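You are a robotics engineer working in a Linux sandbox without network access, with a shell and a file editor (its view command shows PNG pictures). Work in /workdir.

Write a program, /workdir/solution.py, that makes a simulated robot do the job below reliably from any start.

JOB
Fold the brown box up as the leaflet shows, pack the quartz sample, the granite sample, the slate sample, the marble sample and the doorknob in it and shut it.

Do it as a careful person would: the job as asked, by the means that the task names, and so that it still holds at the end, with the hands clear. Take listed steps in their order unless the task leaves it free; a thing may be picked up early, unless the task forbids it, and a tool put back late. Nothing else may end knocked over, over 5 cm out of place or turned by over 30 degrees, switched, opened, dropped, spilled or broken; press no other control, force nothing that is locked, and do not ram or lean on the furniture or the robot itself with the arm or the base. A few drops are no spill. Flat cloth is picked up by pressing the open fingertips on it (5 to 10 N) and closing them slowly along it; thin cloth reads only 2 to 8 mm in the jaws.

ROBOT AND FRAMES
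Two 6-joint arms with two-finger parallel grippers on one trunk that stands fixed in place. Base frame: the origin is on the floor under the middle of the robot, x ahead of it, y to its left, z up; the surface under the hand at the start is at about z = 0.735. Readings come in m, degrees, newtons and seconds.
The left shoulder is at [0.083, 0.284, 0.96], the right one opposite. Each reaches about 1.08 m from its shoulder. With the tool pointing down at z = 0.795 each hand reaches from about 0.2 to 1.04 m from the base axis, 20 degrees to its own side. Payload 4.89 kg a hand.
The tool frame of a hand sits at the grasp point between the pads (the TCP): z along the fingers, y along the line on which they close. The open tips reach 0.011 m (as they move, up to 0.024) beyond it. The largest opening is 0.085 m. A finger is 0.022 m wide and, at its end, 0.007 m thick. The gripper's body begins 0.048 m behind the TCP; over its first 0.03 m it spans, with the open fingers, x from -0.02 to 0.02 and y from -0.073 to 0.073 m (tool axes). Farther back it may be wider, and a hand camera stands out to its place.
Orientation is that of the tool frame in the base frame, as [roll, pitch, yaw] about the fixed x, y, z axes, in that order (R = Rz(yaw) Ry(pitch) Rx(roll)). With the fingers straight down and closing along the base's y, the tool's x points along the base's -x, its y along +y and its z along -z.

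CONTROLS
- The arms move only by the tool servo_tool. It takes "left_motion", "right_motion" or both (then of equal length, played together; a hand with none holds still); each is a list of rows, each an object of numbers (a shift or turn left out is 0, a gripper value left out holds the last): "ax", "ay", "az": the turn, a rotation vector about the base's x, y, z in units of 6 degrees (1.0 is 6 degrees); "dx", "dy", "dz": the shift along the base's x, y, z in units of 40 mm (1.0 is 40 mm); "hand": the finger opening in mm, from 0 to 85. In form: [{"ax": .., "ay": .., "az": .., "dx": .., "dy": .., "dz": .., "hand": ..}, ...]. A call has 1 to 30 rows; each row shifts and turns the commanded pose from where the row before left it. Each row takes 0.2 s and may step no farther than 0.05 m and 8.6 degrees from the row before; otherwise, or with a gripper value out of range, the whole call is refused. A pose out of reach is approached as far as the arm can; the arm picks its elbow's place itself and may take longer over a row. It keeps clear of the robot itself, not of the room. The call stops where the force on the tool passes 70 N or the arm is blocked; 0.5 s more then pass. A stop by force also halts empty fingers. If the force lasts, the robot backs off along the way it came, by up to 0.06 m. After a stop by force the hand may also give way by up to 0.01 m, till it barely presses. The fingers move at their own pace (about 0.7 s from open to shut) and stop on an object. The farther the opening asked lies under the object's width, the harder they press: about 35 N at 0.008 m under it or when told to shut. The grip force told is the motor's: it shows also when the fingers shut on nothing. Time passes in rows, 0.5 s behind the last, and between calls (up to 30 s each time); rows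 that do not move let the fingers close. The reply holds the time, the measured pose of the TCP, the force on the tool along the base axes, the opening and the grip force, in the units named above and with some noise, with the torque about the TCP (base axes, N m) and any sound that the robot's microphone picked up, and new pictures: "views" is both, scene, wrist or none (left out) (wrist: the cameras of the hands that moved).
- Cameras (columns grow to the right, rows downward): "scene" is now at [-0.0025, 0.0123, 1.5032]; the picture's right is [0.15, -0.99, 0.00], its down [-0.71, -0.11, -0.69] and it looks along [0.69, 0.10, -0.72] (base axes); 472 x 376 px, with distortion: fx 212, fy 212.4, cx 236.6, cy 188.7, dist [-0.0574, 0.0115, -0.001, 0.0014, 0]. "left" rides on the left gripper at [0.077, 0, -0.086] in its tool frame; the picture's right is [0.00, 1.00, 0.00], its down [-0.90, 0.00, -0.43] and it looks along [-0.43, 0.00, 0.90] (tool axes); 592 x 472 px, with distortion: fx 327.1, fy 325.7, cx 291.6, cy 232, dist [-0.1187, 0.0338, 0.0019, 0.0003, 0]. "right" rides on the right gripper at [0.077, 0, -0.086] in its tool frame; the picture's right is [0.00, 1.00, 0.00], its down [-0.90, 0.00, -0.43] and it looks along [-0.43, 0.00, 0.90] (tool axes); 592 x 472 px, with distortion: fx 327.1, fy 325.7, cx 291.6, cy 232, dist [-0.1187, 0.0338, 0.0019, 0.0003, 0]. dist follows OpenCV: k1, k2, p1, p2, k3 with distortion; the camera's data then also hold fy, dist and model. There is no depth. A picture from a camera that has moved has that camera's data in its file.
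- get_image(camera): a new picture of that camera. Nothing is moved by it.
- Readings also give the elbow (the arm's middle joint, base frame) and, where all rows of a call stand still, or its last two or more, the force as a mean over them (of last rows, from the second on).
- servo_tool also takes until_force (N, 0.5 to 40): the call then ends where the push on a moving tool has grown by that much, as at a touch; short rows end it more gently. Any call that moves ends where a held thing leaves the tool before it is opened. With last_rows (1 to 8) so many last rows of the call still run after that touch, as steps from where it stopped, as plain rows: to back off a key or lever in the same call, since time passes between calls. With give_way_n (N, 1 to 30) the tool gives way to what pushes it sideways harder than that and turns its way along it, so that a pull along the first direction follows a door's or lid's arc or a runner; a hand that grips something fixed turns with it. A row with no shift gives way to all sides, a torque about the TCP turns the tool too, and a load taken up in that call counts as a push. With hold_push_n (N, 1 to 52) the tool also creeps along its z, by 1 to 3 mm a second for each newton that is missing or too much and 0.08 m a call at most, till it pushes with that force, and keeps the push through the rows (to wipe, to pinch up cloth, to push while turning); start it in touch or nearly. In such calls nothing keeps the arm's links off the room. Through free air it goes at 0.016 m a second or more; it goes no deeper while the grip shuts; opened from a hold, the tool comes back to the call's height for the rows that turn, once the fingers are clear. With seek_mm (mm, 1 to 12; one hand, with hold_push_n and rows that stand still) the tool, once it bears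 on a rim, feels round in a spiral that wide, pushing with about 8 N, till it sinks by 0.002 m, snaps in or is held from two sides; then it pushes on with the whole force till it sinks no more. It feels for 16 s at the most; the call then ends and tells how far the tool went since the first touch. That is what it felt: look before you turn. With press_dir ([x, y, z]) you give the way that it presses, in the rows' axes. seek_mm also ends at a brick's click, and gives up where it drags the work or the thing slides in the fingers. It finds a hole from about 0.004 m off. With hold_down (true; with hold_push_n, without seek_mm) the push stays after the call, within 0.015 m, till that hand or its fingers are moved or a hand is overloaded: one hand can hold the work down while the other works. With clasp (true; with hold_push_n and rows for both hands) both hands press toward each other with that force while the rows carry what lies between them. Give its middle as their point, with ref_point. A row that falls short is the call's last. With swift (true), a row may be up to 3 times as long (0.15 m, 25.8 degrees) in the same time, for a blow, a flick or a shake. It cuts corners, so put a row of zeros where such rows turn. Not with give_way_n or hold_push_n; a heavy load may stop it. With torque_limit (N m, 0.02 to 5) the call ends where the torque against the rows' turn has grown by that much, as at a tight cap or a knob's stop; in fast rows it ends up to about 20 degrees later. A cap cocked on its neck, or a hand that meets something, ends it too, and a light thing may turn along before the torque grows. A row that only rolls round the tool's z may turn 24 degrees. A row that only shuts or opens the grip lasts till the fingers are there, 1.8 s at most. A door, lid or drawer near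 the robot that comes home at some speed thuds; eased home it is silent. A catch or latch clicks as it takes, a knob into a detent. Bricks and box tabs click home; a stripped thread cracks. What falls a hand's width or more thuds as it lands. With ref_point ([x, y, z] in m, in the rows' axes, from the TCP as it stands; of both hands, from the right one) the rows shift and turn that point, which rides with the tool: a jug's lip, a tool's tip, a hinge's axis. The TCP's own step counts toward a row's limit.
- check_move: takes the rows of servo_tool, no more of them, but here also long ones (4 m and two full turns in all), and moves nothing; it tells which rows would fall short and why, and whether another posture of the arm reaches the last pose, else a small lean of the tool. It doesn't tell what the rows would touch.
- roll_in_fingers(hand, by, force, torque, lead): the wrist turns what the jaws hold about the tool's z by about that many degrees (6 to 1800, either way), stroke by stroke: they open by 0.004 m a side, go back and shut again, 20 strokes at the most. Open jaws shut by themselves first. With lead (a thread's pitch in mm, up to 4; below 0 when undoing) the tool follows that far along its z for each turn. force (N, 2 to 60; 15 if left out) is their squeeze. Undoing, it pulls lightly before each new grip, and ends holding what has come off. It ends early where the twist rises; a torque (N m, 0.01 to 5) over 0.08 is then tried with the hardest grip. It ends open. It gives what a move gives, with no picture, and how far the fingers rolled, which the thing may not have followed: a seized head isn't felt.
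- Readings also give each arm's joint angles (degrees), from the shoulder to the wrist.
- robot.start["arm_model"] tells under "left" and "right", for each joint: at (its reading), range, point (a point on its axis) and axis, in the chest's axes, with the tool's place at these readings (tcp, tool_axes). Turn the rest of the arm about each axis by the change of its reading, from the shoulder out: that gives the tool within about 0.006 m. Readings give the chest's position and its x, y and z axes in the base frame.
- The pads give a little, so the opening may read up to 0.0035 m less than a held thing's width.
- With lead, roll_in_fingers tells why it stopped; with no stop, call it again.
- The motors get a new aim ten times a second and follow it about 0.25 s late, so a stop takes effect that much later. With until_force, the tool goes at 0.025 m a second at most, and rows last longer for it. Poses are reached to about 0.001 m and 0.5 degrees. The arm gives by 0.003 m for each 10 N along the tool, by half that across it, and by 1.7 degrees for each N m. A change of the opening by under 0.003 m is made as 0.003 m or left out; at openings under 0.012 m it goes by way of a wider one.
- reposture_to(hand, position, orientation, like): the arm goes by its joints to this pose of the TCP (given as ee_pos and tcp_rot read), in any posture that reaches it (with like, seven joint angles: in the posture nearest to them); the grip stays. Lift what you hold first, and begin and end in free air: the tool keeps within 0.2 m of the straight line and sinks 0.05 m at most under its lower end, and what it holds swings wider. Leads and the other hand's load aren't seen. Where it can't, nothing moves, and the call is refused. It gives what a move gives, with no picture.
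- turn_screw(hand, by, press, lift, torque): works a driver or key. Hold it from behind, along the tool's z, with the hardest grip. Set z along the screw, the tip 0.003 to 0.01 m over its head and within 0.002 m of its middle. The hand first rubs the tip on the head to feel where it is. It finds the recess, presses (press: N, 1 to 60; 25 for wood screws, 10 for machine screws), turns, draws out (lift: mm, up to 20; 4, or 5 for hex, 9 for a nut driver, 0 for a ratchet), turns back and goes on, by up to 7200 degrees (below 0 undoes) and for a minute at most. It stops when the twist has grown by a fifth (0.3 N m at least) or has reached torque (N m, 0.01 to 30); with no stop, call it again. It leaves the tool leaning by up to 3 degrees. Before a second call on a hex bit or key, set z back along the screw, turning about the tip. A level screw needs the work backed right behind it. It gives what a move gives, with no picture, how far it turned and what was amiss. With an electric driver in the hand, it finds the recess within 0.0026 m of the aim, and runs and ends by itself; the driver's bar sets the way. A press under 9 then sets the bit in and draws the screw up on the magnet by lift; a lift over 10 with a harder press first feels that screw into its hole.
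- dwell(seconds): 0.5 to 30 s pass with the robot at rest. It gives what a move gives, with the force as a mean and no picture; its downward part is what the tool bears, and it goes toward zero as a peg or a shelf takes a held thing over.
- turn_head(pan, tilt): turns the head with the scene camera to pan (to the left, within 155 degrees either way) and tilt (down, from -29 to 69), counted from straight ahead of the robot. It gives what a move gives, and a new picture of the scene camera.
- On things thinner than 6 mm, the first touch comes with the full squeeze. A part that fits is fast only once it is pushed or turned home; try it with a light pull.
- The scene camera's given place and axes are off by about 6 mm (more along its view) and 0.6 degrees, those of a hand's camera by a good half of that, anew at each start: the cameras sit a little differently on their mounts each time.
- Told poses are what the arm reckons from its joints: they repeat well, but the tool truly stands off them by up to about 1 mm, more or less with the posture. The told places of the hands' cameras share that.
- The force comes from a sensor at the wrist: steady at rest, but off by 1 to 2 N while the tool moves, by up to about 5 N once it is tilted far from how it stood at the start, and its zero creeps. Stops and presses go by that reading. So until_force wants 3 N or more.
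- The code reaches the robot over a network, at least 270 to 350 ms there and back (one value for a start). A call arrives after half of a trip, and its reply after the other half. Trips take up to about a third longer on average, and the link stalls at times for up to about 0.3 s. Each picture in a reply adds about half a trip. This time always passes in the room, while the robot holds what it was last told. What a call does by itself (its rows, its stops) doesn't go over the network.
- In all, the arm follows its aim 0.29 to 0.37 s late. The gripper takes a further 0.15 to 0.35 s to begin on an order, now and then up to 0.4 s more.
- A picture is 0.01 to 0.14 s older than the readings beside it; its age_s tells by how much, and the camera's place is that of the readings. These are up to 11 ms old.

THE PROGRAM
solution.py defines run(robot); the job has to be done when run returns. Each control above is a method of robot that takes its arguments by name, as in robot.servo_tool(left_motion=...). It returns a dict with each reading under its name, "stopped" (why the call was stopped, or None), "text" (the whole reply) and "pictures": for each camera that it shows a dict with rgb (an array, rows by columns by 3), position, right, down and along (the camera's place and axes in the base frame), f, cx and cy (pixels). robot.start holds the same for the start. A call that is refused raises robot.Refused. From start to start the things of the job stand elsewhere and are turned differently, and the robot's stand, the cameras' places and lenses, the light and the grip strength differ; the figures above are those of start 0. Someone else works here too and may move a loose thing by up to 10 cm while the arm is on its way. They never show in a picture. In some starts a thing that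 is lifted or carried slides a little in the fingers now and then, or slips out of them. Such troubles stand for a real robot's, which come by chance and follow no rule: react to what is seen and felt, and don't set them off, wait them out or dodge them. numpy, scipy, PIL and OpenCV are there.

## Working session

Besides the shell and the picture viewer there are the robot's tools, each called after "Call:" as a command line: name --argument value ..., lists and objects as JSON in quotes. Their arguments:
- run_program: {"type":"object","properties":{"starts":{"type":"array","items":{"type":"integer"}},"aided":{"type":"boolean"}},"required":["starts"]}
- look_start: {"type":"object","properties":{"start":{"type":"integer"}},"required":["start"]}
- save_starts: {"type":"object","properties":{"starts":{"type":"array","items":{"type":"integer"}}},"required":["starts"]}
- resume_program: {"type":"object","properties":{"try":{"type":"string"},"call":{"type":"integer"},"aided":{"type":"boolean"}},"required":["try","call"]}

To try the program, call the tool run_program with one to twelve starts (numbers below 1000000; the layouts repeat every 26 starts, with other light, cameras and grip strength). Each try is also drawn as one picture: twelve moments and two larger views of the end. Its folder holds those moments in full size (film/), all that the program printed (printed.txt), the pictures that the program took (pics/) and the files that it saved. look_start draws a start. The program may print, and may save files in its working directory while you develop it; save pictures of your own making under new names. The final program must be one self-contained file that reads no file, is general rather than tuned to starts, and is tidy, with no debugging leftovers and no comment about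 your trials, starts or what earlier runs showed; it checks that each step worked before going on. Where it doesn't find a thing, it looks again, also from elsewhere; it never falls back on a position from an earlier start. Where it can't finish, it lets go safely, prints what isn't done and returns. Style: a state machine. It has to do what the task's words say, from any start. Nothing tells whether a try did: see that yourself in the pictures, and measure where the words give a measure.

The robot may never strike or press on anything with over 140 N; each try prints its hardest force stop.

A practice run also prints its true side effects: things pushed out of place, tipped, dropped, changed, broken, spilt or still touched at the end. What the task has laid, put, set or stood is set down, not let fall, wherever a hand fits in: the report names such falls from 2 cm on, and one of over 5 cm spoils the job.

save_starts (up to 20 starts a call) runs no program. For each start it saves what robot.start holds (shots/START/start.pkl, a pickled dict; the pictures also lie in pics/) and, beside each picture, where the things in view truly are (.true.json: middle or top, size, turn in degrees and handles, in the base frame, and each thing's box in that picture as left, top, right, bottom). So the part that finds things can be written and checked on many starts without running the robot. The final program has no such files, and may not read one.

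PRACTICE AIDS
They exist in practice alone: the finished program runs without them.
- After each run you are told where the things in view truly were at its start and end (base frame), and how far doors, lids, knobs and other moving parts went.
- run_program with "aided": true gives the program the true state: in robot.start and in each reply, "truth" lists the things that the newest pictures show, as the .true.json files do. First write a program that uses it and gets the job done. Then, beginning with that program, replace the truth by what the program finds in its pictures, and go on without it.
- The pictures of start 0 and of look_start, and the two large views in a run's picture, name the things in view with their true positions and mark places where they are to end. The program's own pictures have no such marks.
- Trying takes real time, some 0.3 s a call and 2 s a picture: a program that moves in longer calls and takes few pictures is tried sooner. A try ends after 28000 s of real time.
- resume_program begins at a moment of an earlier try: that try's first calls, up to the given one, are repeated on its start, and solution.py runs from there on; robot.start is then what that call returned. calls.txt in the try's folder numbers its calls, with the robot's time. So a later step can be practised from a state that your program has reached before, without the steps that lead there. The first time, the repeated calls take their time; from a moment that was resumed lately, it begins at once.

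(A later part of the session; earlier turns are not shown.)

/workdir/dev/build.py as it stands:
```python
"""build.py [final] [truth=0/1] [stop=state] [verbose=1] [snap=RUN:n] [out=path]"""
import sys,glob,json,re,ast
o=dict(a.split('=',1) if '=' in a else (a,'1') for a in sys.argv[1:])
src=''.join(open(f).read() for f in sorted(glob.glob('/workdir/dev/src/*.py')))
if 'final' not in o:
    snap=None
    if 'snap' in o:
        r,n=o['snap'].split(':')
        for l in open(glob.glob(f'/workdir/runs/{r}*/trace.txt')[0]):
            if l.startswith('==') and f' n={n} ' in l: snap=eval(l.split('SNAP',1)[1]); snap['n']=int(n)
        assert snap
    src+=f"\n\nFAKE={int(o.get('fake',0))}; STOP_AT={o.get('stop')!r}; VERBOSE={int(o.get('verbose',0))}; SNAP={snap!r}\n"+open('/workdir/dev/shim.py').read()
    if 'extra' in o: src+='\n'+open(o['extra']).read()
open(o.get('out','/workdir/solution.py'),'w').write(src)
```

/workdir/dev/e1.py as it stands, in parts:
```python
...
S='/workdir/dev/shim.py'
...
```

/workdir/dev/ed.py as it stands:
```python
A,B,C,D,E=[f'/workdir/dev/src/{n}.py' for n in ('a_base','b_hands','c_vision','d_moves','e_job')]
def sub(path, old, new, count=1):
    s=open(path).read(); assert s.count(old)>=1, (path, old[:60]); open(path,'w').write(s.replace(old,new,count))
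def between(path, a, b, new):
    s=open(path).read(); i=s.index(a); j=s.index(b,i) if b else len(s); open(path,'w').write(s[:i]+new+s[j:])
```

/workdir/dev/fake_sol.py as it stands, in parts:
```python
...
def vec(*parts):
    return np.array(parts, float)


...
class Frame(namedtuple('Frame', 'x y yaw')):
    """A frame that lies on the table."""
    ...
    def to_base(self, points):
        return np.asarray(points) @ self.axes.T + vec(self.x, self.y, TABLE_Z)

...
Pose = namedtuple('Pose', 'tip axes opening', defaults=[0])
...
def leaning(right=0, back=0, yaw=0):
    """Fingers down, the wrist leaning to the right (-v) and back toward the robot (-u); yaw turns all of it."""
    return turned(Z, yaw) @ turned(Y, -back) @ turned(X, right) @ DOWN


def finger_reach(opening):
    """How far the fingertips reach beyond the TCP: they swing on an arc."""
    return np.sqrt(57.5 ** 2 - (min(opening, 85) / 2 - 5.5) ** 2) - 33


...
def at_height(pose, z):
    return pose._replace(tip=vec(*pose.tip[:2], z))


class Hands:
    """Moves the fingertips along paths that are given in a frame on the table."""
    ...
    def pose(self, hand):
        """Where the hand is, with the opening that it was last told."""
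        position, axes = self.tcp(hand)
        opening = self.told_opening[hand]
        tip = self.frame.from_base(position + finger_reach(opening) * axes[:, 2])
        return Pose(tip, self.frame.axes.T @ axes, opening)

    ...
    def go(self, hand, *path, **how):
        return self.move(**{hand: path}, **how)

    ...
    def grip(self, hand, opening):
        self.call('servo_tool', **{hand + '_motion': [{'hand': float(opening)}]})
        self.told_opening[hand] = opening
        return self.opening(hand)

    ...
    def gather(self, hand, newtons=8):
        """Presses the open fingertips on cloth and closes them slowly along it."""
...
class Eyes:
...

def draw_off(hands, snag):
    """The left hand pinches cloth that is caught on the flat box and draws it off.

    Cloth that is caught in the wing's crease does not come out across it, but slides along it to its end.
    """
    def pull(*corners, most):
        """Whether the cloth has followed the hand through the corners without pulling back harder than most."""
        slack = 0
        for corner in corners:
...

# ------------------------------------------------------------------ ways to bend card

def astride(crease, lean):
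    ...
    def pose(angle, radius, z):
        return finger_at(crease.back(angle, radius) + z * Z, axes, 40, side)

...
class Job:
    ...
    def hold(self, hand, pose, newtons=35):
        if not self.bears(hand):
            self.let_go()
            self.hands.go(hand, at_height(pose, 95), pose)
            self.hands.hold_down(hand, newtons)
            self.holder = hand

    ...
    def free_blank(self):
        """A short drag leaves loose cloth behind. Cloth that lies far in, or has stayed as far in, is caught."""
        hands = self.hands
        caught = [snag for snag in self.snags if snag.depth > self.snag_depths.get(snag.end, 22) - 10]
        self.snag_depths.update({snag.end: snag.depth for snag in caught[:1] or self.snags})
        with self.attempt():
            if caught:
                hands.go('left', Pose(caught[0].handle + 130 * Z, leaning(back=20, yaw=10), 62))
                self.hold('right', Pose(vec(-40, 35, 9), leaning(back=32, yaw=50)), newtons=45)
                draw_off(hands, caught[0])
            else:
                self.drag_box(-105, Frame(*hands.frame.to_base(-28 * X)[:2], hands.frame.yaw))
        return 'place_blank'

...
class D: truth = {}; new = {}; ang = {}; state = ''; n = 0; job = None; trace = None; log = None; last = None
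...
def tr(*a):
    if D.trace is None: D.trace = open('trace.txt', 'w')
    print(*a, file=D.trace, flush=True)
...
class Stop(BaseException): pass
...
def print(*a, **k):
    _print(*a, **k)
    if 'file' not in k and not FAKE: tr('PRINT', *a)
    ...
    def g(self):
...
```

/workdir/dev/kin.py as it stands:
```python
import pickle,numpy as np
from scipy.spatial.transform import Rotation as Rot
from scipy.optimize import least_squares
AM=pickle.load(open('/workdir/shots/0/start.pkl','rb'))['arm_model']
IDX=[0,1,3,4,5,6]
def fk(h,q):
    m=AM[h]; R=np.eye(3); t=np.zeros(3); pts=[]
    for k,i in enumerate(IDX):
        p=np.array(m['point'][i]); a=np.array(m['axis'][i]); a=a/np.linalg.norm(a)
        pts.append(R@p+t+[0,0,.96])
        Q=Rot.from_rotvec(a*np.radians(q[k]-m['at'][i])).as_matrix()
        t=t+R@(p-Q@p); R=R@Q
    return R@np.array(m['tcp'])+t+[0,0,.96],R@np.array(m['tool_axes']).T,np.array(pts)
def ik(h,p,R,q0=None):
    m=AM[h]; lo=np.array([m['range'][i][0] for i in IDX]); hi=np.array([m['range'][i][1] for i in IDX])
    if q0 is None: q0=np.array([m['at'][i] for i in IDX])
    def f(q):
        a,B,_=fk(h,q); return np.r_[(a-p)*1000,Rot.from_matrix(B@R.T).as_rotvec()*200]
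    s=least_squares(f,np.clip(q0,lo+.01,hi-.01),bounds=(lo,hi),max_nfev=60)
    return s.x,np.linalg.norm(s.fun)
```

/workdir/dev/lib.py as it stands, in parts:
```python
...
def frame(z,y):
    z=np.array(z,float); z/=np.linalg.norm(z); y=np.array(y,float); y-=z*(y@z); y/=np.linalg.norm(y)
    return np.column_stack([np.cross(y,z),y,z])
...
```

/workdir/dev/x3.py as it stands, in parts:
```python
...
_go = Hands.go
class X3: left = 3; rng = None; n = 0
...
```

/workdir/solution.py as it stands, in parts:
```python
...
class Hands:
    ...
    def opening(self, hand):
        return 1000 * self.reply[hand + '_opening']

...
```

```bash
cd /workdir; cat > dev/clear.py <<'E'
"""arm-arm clearance from a capsule model"""
import sys; sys.path.insert(0,'/workdir/dev')
import numpy as np, kin, fake_sol as S
from kin import AM, IDX, Rot
def axes(h,q):
    m=AM[h]; R=np.eye(3); out=[]
    for k,i in enumerate(IDX):
        a=np.array(m['axis'][i]); out.append(R@a); R=R@Rot.from_rotvec(a/np.linalg.norm(a)*np.radians(q[k]-m['at'][i])).as_matrix()
    return out
def caps(h,q):
    t,R,P=kin.fk(h,q); A=axes(h,q); P=P*1000; t=t*1000; z=R[:,2]
    return P,A,t,R
def solve(h,frame,pose):
    ax=frame.axes@pose.axes; p=frame.to_base(pose.tip)-S.finger_reach(pose.opening)*ax[:,2]
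    return kin.ik(h,p/1000,ax)
if __name__=='__main__':
    np.set_printoptions(suppress=True,precision=1)
    for h in S.HANDS:
        q=[AM[h]['at'][i] for i in IDX]; P,A,t,R=caps(h,q); print(P,np.array(A),t)
E
python3 dev/clear.py; grep -h "^== free_blank" runs/046_start{5,6,10,22,24}/trace.txt | grep -o "n=[0-9]*\|'frame': ([^)]*)" | head -0; for k in 5 6 10 22 24; do grep -h "^== free_blank" runs/046_start$k/trace.txt | sed -e "s/SNAP.*'depths'.*'frame': (\([^)]*\)), 'angles.*/\1/" | awk -v k=$k '{printf "%s:%s %.0f %.0f %.1f; ",k,$3,$4,$5,$6}'; echo; done
```

```text
[[  60.   420.   960. ]
 [  82.9  283.9  960. ]
 [ 154.8  428.8 1374.2]
 [ 533.4  492.4 1294.9]
 [ 554.5  367.2 1294.9]
 [ 653.   383.8 1194.9]] [[ 0.   0.  -1. ]
 [-0.2  1.   0. ]
 [-0.2  1.   0. ]
 [ 0.2 -1.   0. ]
 [ 1.   0.2 -0. ]
 [ 0.  -0.   1. ]] [ 652.9  383.8 1052.8]
[[  60.  -420.   960. ]
 [  32.7 -284.7  960. ]
 [ 152.8 -394.1 1374. ]
 [ 529.2 -318.  1295.1]
 [ 504.  -193.5 1295.1]
 [ 602.  -173.6 1195.1]] [[ 0.   0.   1. ]
 [-0.2  1.   0. ]
 [-0.2  1.   0. ]
 [ 0.2 -1.   0. ]
 [-1.  -0.2  0. ]
 [-0.   0.  -1. ]] [ 601.9 -173.5 1053.1]
5:n=6 790 193 -8.1; 5:n=26 793 195 -7.5; 5:n=33 765 199 -7.7; 5:n=54 766 200 -7.5; 5:n=75 768 199 -8.1; 
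6:n=9 750 174 -10.3; 6:n=30 752 175 -10.2; 6:n=52 753 175 -10.5; 
10:n=8 863 238 -5.7; 10:n=29 867 242 -3.4; 10:n=51 869 249 -2.9; 10:n=59 836 256 -1.0; 10:n=79 864 258 -3.9; 10:n=100 867 261 -3.3; 10:n=108 838 269 -1.0; 10:n=124 842 273 2.1; 10:n=143 850 286 4.3; 10:n=159 860 291 2.4; 
22:n=10 810 240 -11.5; 22:n=47 817 248 -4.3; 22:n=70 816 250 -3.6; 22:n=79 787 248 -4.9; 22:n=88 758 248 -5.5; 22:n=111 765 251 -5.6; 22:n=132 766 250 -8.4; 22:n=154 772 255 -6.5; 22:n=163 744 259 -6.8; 22:n=180 745 259 -7.4; 
24:n=6 700 199 -30.3; 24:n=29 702 199 -32.3; 24:n=36 677 215 -32.0; 24:n=58 680 215 -34.7; 24:n=78 687 218 -36.5; 24:n=100 703 228 -37.2; 24:n=139 704 228 -38.2; 24:n=164 707 230 -35.9; 24:n=185 713 232 -38.0; 24:n=206 718 231 -42.0; 
```

```bash
cd /workdir; cat > dev/clear.py <<'E'
"""arm-arm clearance from a capsule model"""
import sys; sys.path.insert(0,'/workdir/dev')
import numpy as np, kin, fake_sol as S
from fake_sol import vec, Pose, leaning, Frame
def caps(h,q):
    t,R,P=kin.fk(h,q); P=P*1000; t=t*1000; z=R[:,2]; W=t-242*z; a=(W-P[4])/np.linalg.norm(W-P[4])
    return dict(fore=(P[2],P[3],38),w1=(P[3],P[4],41),w2=(P[4]-12*a,W+10*a,41),w3=(W-20*z,W+100*z,41),grip=(W+100*z,t-70*z,42),cam=(t+60*R[:,0]-86*z,t+77*R[:,0]-86*z,18),up=(P[1],P[2]+P[1]-P[0],52))
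def dist(a,b):
    s=np.linspace(0,1,25)[:,None]; A=a[0]+s*(a[1]-a[0]); B=b[0]+s*(b[1]-b[0])
    return np.linalg.norm(A[:,None]-B,axis=-1).min()-a[2]-b[2]
def solve(h,frame,pose):
    ax=frame.axes@pose.axes; p=frame.to_base(pose.tip)-S.finger_reach(pose.opening)*ax[:,2]
    return kin.ik(h,p/1000,ax)
def gap_q(ql,qr):
    L,R=caps('left',ql),caps('right',qr)
    return min((round(dist(a,b)),i,j) for i,a in L.items() for j,b in R.items())
def gap(frame,l,r):
    (ql,el),(qr,er)=solve('left',frame,l),solve('right',frame,r)
    return gap_q(ql,qr)+(f'elb {ql[2]:.0f} {qr[2]:.0f} err {el:.0f} {er:.0f}',)
if __name__=='__main__':
    r=Pose(vec(-39,35,8),leaning(back=32,yaw=50))
    for name,f,u,v in (('5 no',(765,199,-7.7),166.6,86),('5 8N',(765,199,-7.7),175.6,87),('6 no',(752,175,-10.2),202,111),('10 4N',(867,242,-3.4),177,84),('10 no',(867,242,-3.4),171,85),('22 no',(817,248,-4.3),181,93),('22 14',(758,248,-5.5),174,88),('22 19',(766,250,-8.4),159,68),('24 46',(718,231,-42),194,313),('24 no',(718,231,-42),184,309)):
        print(name,gap(Frame(*f),Pose(vec(u,v,10),leaning(back=np.interp(u,(130,190),(20,35)),yaw=10)),r))
E
python3 dev/clear.py
```

```text
5 no (18, 'w2', 'grip', 'elb 70 61 err 0 0')
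5 8N (14, 'w2', 'grip', 'elb 69 61 err 0 0')
6 no (27, 'w2', 'grip', 'elb 66 67 err 0 0')
10 4N (12, 'w2', 'grip', 'elb 42 19 err 0 0')
10 no (16, 'w2', 'grip', 'elb 42 19 err 0 0')
22 no (15, 'w2', 'grip', 'elb 58 38 err 0 0')
22 14 (13, 'w2', 'grip', 'elb 74 52 err 0 0')
22 19 (4, 'w2', 'grip', 'elb 72 49 err 0 0')
24 46 (28, 'up', 'w3', 'elb 32 45 err 0 0')
24 no (38, 'up', 'w3', 'elb 35 45 err 0 0')
```

```bash
cd /workdir; cat > /tmp/c.py <<'E'
import sys; sys.path.insert(0,'/workdir/dev')
from clear import *
r=Pose(vec(-39,35,8),leaning(back=32,yaw=50))
for name,f,u,v in (('5 no',(765,199,-7.7),166.6,86),('5 8N',(765,199,-7.7),175.6,87),('6 no',(752,175,-10.2),202,111),('10 4N',(867,242,-3.4),177,84),('10 no',(867,242,-3.4),171,85),('22 no',(817,248,-4.3),181,93),('22 14',(758,248,-5.5),174,88),('22 19',(766,250,-8.4),159,68),('24 46',(718,231,-42),194,313),('24 no',(718,231,-42),184,309)):
    F=Frame(*f); l=Pose(vec(u,v,10),leaning(back=np.interp(u,(130,190),(20,35)),yaw=10))
    ql,qr=solve('left',F,l)[0],solve('right',F,r)[0]; L,R=caps('left',ql),caps('right',qr)
    print(name,sorted((round(dist(a,b)),i,j) for i,a in L.items() for j,b in R.items())[:5], np.round(L['w1'][0]),np.round(L['w1'][1]))
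E
python3 /tmp/c.py; grep -h "^#45 \|^#69 " runs/046_start5/trace.txt | cut -c1-700; grep -h "^#219 " runs/046_start24/trace.txt
```

```text
5 no [(18, 'w2', 'grip'), (20, 'w2', 'w3'), (26, 'w1', 'grip'), (27, 'w1', 'w3'), (65, 'w2', 'w2')] [730. 387. 929.] [725. 260. 929.]
5 8N [(14, 'w2', 'grip'), (18, 'w2', 'w3'), (22, 'w1', 'grip'), (25, 'w1', 'w3'), (69, 'w2', 'w2')] [732. 386. 920.] [727. 259. 920.]
6 no [(27, 'w2', 'grip'), (35, 'w1', 'grip'), (38, 'w2', 'w3'), (45, 'w1', 'w3'), (98, 'w2', 'w2')] [742. 380. 906.] [736. 253. 906.]
10 4N [(12, 'w2', 'grip'), (16, 'w2', 'w3'), (20, 'w1', 'grip'), (23, 'w1', 'w3'), (69, 'w2', 'w2')] [822. 425. 919.] [824. 298. 919.]
10 no [(16, 'w2', 'grip'), (19, 'w2', 'w3'), (24, 'w1', 'grip'), (26, 'w1', 'w3'), (67, 'w2', 'w2')] [821. 427. 925.] [823. 300. 925.]
22 no [(15, 'w2', 'grip'), (20, 'w2', 'w3'), (22, 'w1', 'grip'), (27, 'w1', 'w3'), (75, 'w2', 'w2')] [773. 437. 915.] [777. 310. 915.]
22 14 [(13, 'w2', 'grip'), (17, 'w2', 'w3'), (21, 'w1', 'grip'), (24, 'w1', 'w3'), (67, 'w2', 'w2')] [713. 432. 922.] [717. 306. 922.]
22 19 [(4, 'w2', 'grip'), (5, 'w2', 'w3'), (13, 'w1', 'grip'), (14, 'w1', 'w3'), (44, 'w2', 'w2')] [722. 417. 936.] [723. 290. 936.]
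24 46 [(28, 'up', 'w3'), (41, 'up', 'w2'), (91, 'up', 'w1'), (129, 'up', 'grip'), (143, 'fore', 'w2')] [836. 527. 916.] [855. 402. 916.]
24 no [(38, 'up', 'w3'), (52, 'up', 'w2'), (101, 'up', 'w1'), (142, 'up', 'grip'), (146, 'fore', 'w2')] [830. 528. 922.] [849. 402. 922.]
#45 t120 free_blank servo L[185.   88.5  10.5] f[ 3.6 -0.8 -0.2] w7.2g |  b[ 3.4 -1.9] 0.0 left hand out of reach, approached as far as the arm can: row 1 (row 1: the arm would meet the other arm; short by 0.004 m and 1.0 degrees) the left forearm leant on something, up to 17 N
#69 t179 free_blank servo L[184.3  68.   34.5] f[ 3.  -1.4 -0.3] w4.6g |  b[ 4.1 -1.1] -0.8 the left forearm leant on something, up to 78 N hardest press of base, trunk or arm so far: 78 N stops so far: 2 stopped in row 6 (left hand): the arm was blocked (forearm on the other arm); the commanded pose is now the measured one
#219 t561 free_blank servo L[192.4 312.6  17.8] f[-1.7  0.5 -1.6] w8.0g |  b[-7.6  8.6] -0.0 the right wrist leant on something, up to 46 N hardest press of base, trunk or arm so far: 45 N stops so far: 1, the hardest at 70 N
```

```bash
cd /workdir; cat > /tmp/c.py <<'E'
import sys; sys.path.insert(0,'/workdir/dev')
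from clear import *
FR={10:(863,238,-5.7),101:(835,245,-2),22:(810,240,-11.5),221:(760,248,-5),5:(790,193,-8),6:(725,178,-10),24:(700,199,-30),241:(680,215,-36),17:(750,198,-19)}
pts=[(130,70),(165,90),(205,108),(130,230),(190,250),(98,300),(112,365),(140,385)]
def test(r,lf,label):
    out=[]
    for k,f in FR.items():
        F=Frame(*f); qr,er=solve('right',F,r(F)); worst=(999,); el=0; mn=99
        for u,v in pts:
            ql,e=solve('left',F,Pose(vec(u,v,10),lf(F,u,v))); g=gap_q(ql,qr); el=max(el,e); mn=min(mn,ql[2])
            worst=min(worst,g+((u,v),))
        out.append(f'{k}:{worst[0]} {worst[1]}/{worst[2]}{worst[3]} e{mn:.0f}/{qr[2]:.0f}'+(f' ERR{el:.0f},{er:.0f}' if max(el,er)>1 else ''))
    print(label,'; '.join(out),flush=True)
def lean_for(F,u,v,base=12):
    p=F.to_base(vec(u,v,0)); d=np.hypot(p[0]-60,p[1]-420)
    return max(base,np.degrees(np.arcsin(np.clip((d-865)/265,0,.7))))
for rb,ry in ((32,50),(40,65)):
  for ly in (10,-20):
    test(lambda F:Pose(vec(-20,-5,8),leaning(back=rb,yaw=ry-F.yaw-8)),lambda F,u,v:leaning(back=lean_for(F,u,v),yaw=ly-F.yaw-8),f'R{rb},{ry} L{ly}')
E
python3 /tmp/c.py
```

```text
R32,50 L10 10:53 w2/grip(205, 108) e36/32; 101:76 cam/grip(130, 70) e41/40; 22:66 cam/grip(130, 70) e41/48; 221:73 cam/grip(130, 70) e45/58; 5:69 cam/grip(130, 70) e42/62; 6:67 cam/grip(130, 70) e50/77; 24:48 w2/w3(130, 70) e43/76; 241:38 w2/w3(130, 70) e43/76; 17:58 cam/grip(130, 70) e43/68
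R32,50 L-20 10:95 w2/grip(130, 70) e27/32; 101:106 w2/grip(130, 70) e35/40; 22:92 w2/grip(130, 70) e32/48; 221:101 w2/grip(130, 70) e44/58; 5:102 w2/grip(130, 70) e39/62; 6:100 w2/grip(130, 70) e50/77; 24:66 w2/w3(130, 70) e38/76; 241:55 w2/w3(130, 70) e38/76; 17:84 w2/grip(130, 70) e38/68
R40,65 L10 10:71 w2/grip(205, 108) e36/39; 101:88 cam/grip(130, 70) e41/46; 22:75 cam/grip(130, 70) e41/53; 221:84 cam/grip(130, 70) e45/63; 5:79 cam/grip(130, 70) e42/66; 6:77 cam/grip(130, 70) e50/80; 24:51 cam/grip(130, 70) e43/80; 241:44 cam/grip(130, 70) e43/80; 17:65 cam/grip(130, 70) e43/72
R40,65 L-20 10:122 grip/grip(130, 70) e27/39; 101:130 grip/grip(130, 70) e35/46; 22:119 cam/grip(130, 70) e32/53; 221:128 grip/grip(130, 70) e44/63; 5:125 cam/grip(130, 70) e39/66; 6:121 cam/grip(130, 70) e50/80; 24:85 cam/grip(130, 70) e38/80; 241:73 cam/grip(130, 70) e38/80; 17:105 cam/grip(130, 70) e38/72
```

```bash
cd /workdir; for d in runs/046_start*/ runs/042_start*/ runs/041_start*/; do echo $d $(stat -c '%w' $d/trace.txt | cut -c12-19) $(stat -c '%y' $d/trace.txt | cut -c12-19) $(grep -o "END t[0-9]*" $d/trace.txt); done; free -m; df -h /workdir | tail -1; cat dev/x3.py
```

```text
runs/046_start10/ 21:22:42 22:49:54 END t418
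runs/046_start17/ 21:23:10 22:05:12 END t270
runs/046_start22/ 21:22:44 22:49:45 END t436
runs/046_start24/ 21:23:07 23:49:15 END t581
runs/046_start5/ 21:22:44 21:56:26 END t225
runs/046_start6/ 21:22:45 21:47:36 END t166
runs/042_start0/ 14:35:50 15:24:37 END t1780
runs/042_start1/ 14:35:50 14:57:11 END t845
runs/042_start15/ 14:36:12 15:00:49 END t938
runs/042_start16/ 14:35:50 14:57:26 END t860
runs/042_start18/ 14:36:10 14:55:34 END t775
runs/042_start3/ 14:35:48 14:58:58 END t908
runs/041_start11/ 13:38:23 14:01:33 END t765
runs/041_start13/ 13:37:55 14:00:36 END t742
runs/041_start2/ 13:37:55 14:00:01 END t755
runs/041_start7/ 13:37:55 13:59:03 END t722
runs/041_start8/ 13:38:21 14:20:42 END t1453
runs/041_start9/ 13:37:55 13:59:01 END t704
               total        used        free      shared  buff/cache   available
Mem:            3984         333        3532          13         345        3651
Swap:              0           0           0
/dev/vda        252G  3.6G   78G   5% /
# drops things on purpose somewhere along the carry, to practise the recovery
import random
_go = Hands.go
class X3: left = 3; rng = None; n = 0
def go(self, hand, *path, **how):
    if not how.get('carrying') or X3.left == 0: return _go(self, hand, *path, **how)
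    X3.rng = X3.rng or random.Random(int(self.frame.x * 100))
    X3.n += 1
    if X3.rng.random() > 0.45 + 0.1 * X3.n: return _go(self, hand, *path, **how)
    X3.left -= 1; X3.n = 0
    rows, ends = self.rows({hand: path}, how['step'], 8); rows = rows[hand]
    k = X3.rng.randint(2, max(3, ends[-2] - 2)); rows = [dict(r) for r in rows[:k + 2]]; rows[k]['hand'] = self.opening(hand) + 12
    self.call('servo_tool', right_motion=rows); self.aim[hand] = self.tcp(hand); self.told_opening[hand] = round(rows[k]['hand'])
    self.wait(1); tr('DROP at', self.pose(hand).tip.round())
    return False
Hands.go = go
_pack = Job.pack
def pack(self):
    out = _pack(self)
    for k in THINGS:
        t = D.truth.get(k)
        if t and t['tilt'] > 3: tr('   TILT', k, self.hands.frame.from_base(1000 * np.array(t['centre'])).round(), t['yaw'], t['tilt'], t['foot_top_z'])
    return out
Job.pack = pack
Job.MOST_VISITS['pack'] = 15
```

```bash
cd /workdir/dev; python3 - <<'E'
from ed import *
between(D,"def draw_off(hands, snag):","\n# ------------------------------------------------------------------ ways to bend card",'''def at_cloth(hands, tip, opening=0):
    """The left hand beyond the box, its wrist leaning away from the other arm and as far back as its reach needs."""
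    return Pose(tip, leaning(back=np.interp(hands.frame.to_base(tip)[0], (960, 1110), (16, 38)), yaw=-10), opening)


def draw_off(hands, snag):
    """The left hand pinches cloth that is caught on the flat box and draws it off.

    Cloth that is caught in the wing's crease does not come out across it, but slides along it to its end.
    """
    def pull(*corners, most):
        """Whether the cloth has followed the hand through the corners without pulling back harder than most."""
        tip, force, slack = hands.pose('left').tip, 0, 0
        for corner in corners:
            while (way := np.linalg.norm(corner - tip)) > 1:
                tip = tip + (corner - tip) * min(1, (15 if force < 0.4 * most else 8) / way)
                hands.go('left', at_cloth(hands, tip), step=5, rest=1)
                force = np.linalg.norm((hands.force('left') - unloaded)[:2])
                slack = slack + 1 if force < 3 else 0
                if force > most or slack > 1 and np.linalg.norm(tip - snag.handle) > 55:
                    return force < most
        return force < 10

    above = at_cloth(hands, snag.handle, 62)
    hands.go('left', at_height(above, 60), rest=2)
    unloaded = hands.force('left')
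    hands.go('left', at_height(above, 3), touch=5)
    hands.gather('left')
    v = snag.handle[1]
    if snag.end < 0:
        free = pull(snag.handle + vec(95, 35, 26), most=32)
    else:
        free = (snag.tip[0] > 78 and pull(snag.handle + vec(65, 20, 17), most=11)
                or pull(vec(98, v + 25, 16), vec(104, max(v + 70, 350), 17), vec(125, max(v + 115, 395), 17), most=32))
    hands.go('left', at_cloth(hands, snag.handle + vec(free * (snag.depth + 10), 10, 20)), step=10)
    hands.grip('left', 60)
    hands.go('left', at_height(hands.pose('left'), 110), step=15)

''')
sub(E,"""                hands.go('left', Pose(caught[0].handle + 130 * Z, leaning(back=20, yaw=10), 62))
                self.hold('right', Pose(vec(-40, 35, 9), leaning(back=32, yaw=50)), newtons=45)""",
"""                hands.go('left', at_height(at_cloth(hands, caught[0].handle, 62), 130))
                self.hold('right', Pose(vec(-25, -8, 9), leaning(back=36, yaw=65)), newtons=45)""")
E
cat >> shim.py <<'E'
T0 = time.time()
_call2 = Hands.call
def call2(self, control, **a):
    if time.time() - T0 > WALL * 60 and D.state in ('free_blank', 'place_blank'): tr('WALL'); raise Stop
    return _call2(self, control, **a)
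Hands.call = call2
E
sed -i 's/VERBOSE={int(o.get(.verbose.,0))};/& WALL={int(o.get("wall",999))};/' build.py; sed -i 's/o.get("wall",999)/o.get(\x27wall\x27,999)/' build.py; grep WALL build.py | cut -c1-200
cd ..; python3 dev/build.py fake=1 out=dev/fake_sol.py; cat > /tmp/c.py <<'E'
import sys; sys.path.insert(0,'/workdir/dev')
from clear import *
FR={10:(863,238,-5.7),101:(835,245,-2),22:(810,240,-11.5),221:(760,248,-5),5:(790,193,-8),6:(725,178,-10),24:(700,199,-30),241:(680,215,-38),17:(750,198,-19)}
pts=[(117,55),(165,90),(228,122),(130,230),(190,250),(98,300),(104,350),(125,410),(200,330)]
class H: pass
for k,f in FR.items():
    F=Frame(*f); H.frame=F; qr,er=solve('right',F,Pose(vec(-25,-8,9),leaning(back=36,yaw=65))); o=[]
    for u,v in pts:
        ql,e=solve('left',F,S.at_cloth(H,vec(u,v,12))); g=gap_q(ql,qr); o.append(f'{g[0]}{g[1][:2]} e{ql[2]:.0f}'+('!' if e>1 else ''))
    print(k,f'R e{qr[2]:.0f} {er:.0f}',o)
E
python3 /tmp/c.py
```

```text
    src+=f"\n\nFAKE={int(o.get('fake',0))}; STOP_AT={o.get('stop')!r}; VERBOSE={int(o.get('verbose',0))}; WALL={int(o.get('wall',999))}; SNAP={snap!r}\n"+open('/workdir/dev/shim.py').read()
10 R e37 0 ['84ca e50', '108w2 e42', '123w2 e24', '220w2 e47', '232w2 e32', '281w2 e49', '321w2 e43', '361up e31', '301w2 e19']
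101 R e43 0 ['86ca e56', '119w2 e49', '134w2 e37', '228w2 e54', '239w2 e43', '285w2 e58', '325w2 e53', '361up e42', '307w2 e35']
22 R e52 0 ['86ca e60', '112w2 e49', '127w2 e36', '215w2 e52', '227w2 e39', '273w2 e52', '313w2 e46', '321up e35', '274up e28']
221 R e62 0 ['86ca e75', '127w2 e63', '153w2 e50', '224w2 e69', '245w2 e53', '278w2 e73', '319w2 e68', '351up e57', '301up e47']
5 R e65 0 ['86ca e64', '127w2 e51', '142w2 e41', '227w2 e58', '239w2 e48', '281w2 e64', '322w2 e58', '363up e48', '305w2 e42']
6 R e80 0 ['86ca e78', '128w2 e67', '165w2 e50', '225w2 e73', '248w2 e57', '279w2 e77', '319w2 e73', '355up e62', '307up e52']
24 R e79 0 ['71w2 e80', '107w2 e66', '138up e45', '203w2 e61', '175up e46', '229up e59', '223up e50', '222up e37', '179up e35']
241 R e77 0 ['62w2 e84', '101w2 e70', '117up e50', '171up e60', '127up e44', '177up e55', '168up e45', '161up e28', '121up e29']
17 R e72 0 ['83w2 e71', '116w2 e57', '142w2 e43', '213w2 e58', '227w2 e46', '267w2 e59', '290up e52', '293up e41', '246up e36']
```

```bash
cd /workdir; python3 - <<'E'
s=open('dev/x3.py').read()
s=s.replace("class X3: left = 3;","class X3: left = 2;")
s=s.replace("if not how.get('carrying') or X3.left == 0: return","if not how.get('carrying') or X3.left == 0 or D.job.visits['free_blank'] or self.opening(hand) > 32.5 or D.job.visits['pack'] < 5: return")
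s=s.replace("    if X3.rng.random() > 0.45 + 0.1 * X3.n: return _go(self, hand, *path, **how)\n","")
open('dev/x4.py','w').write(s)
E
grep -h "pack servo.*g " runs/041_start7/trace.txt | grep -o "w[0-9.]*g" | uniq | tr '\n' ' '; python3 dev/build.py extra=dev/x4.py wall=50; python3 -c "import ast;ast.parse(open('/workdir/solution.py').read())"; (while true; do echo $(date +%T) $(free -m | awk '/Mem/{print $3}'); sleep 5; done > /tmp/mem.log 2>&1 &)
```

```text
w36.0g w31.6g 
```

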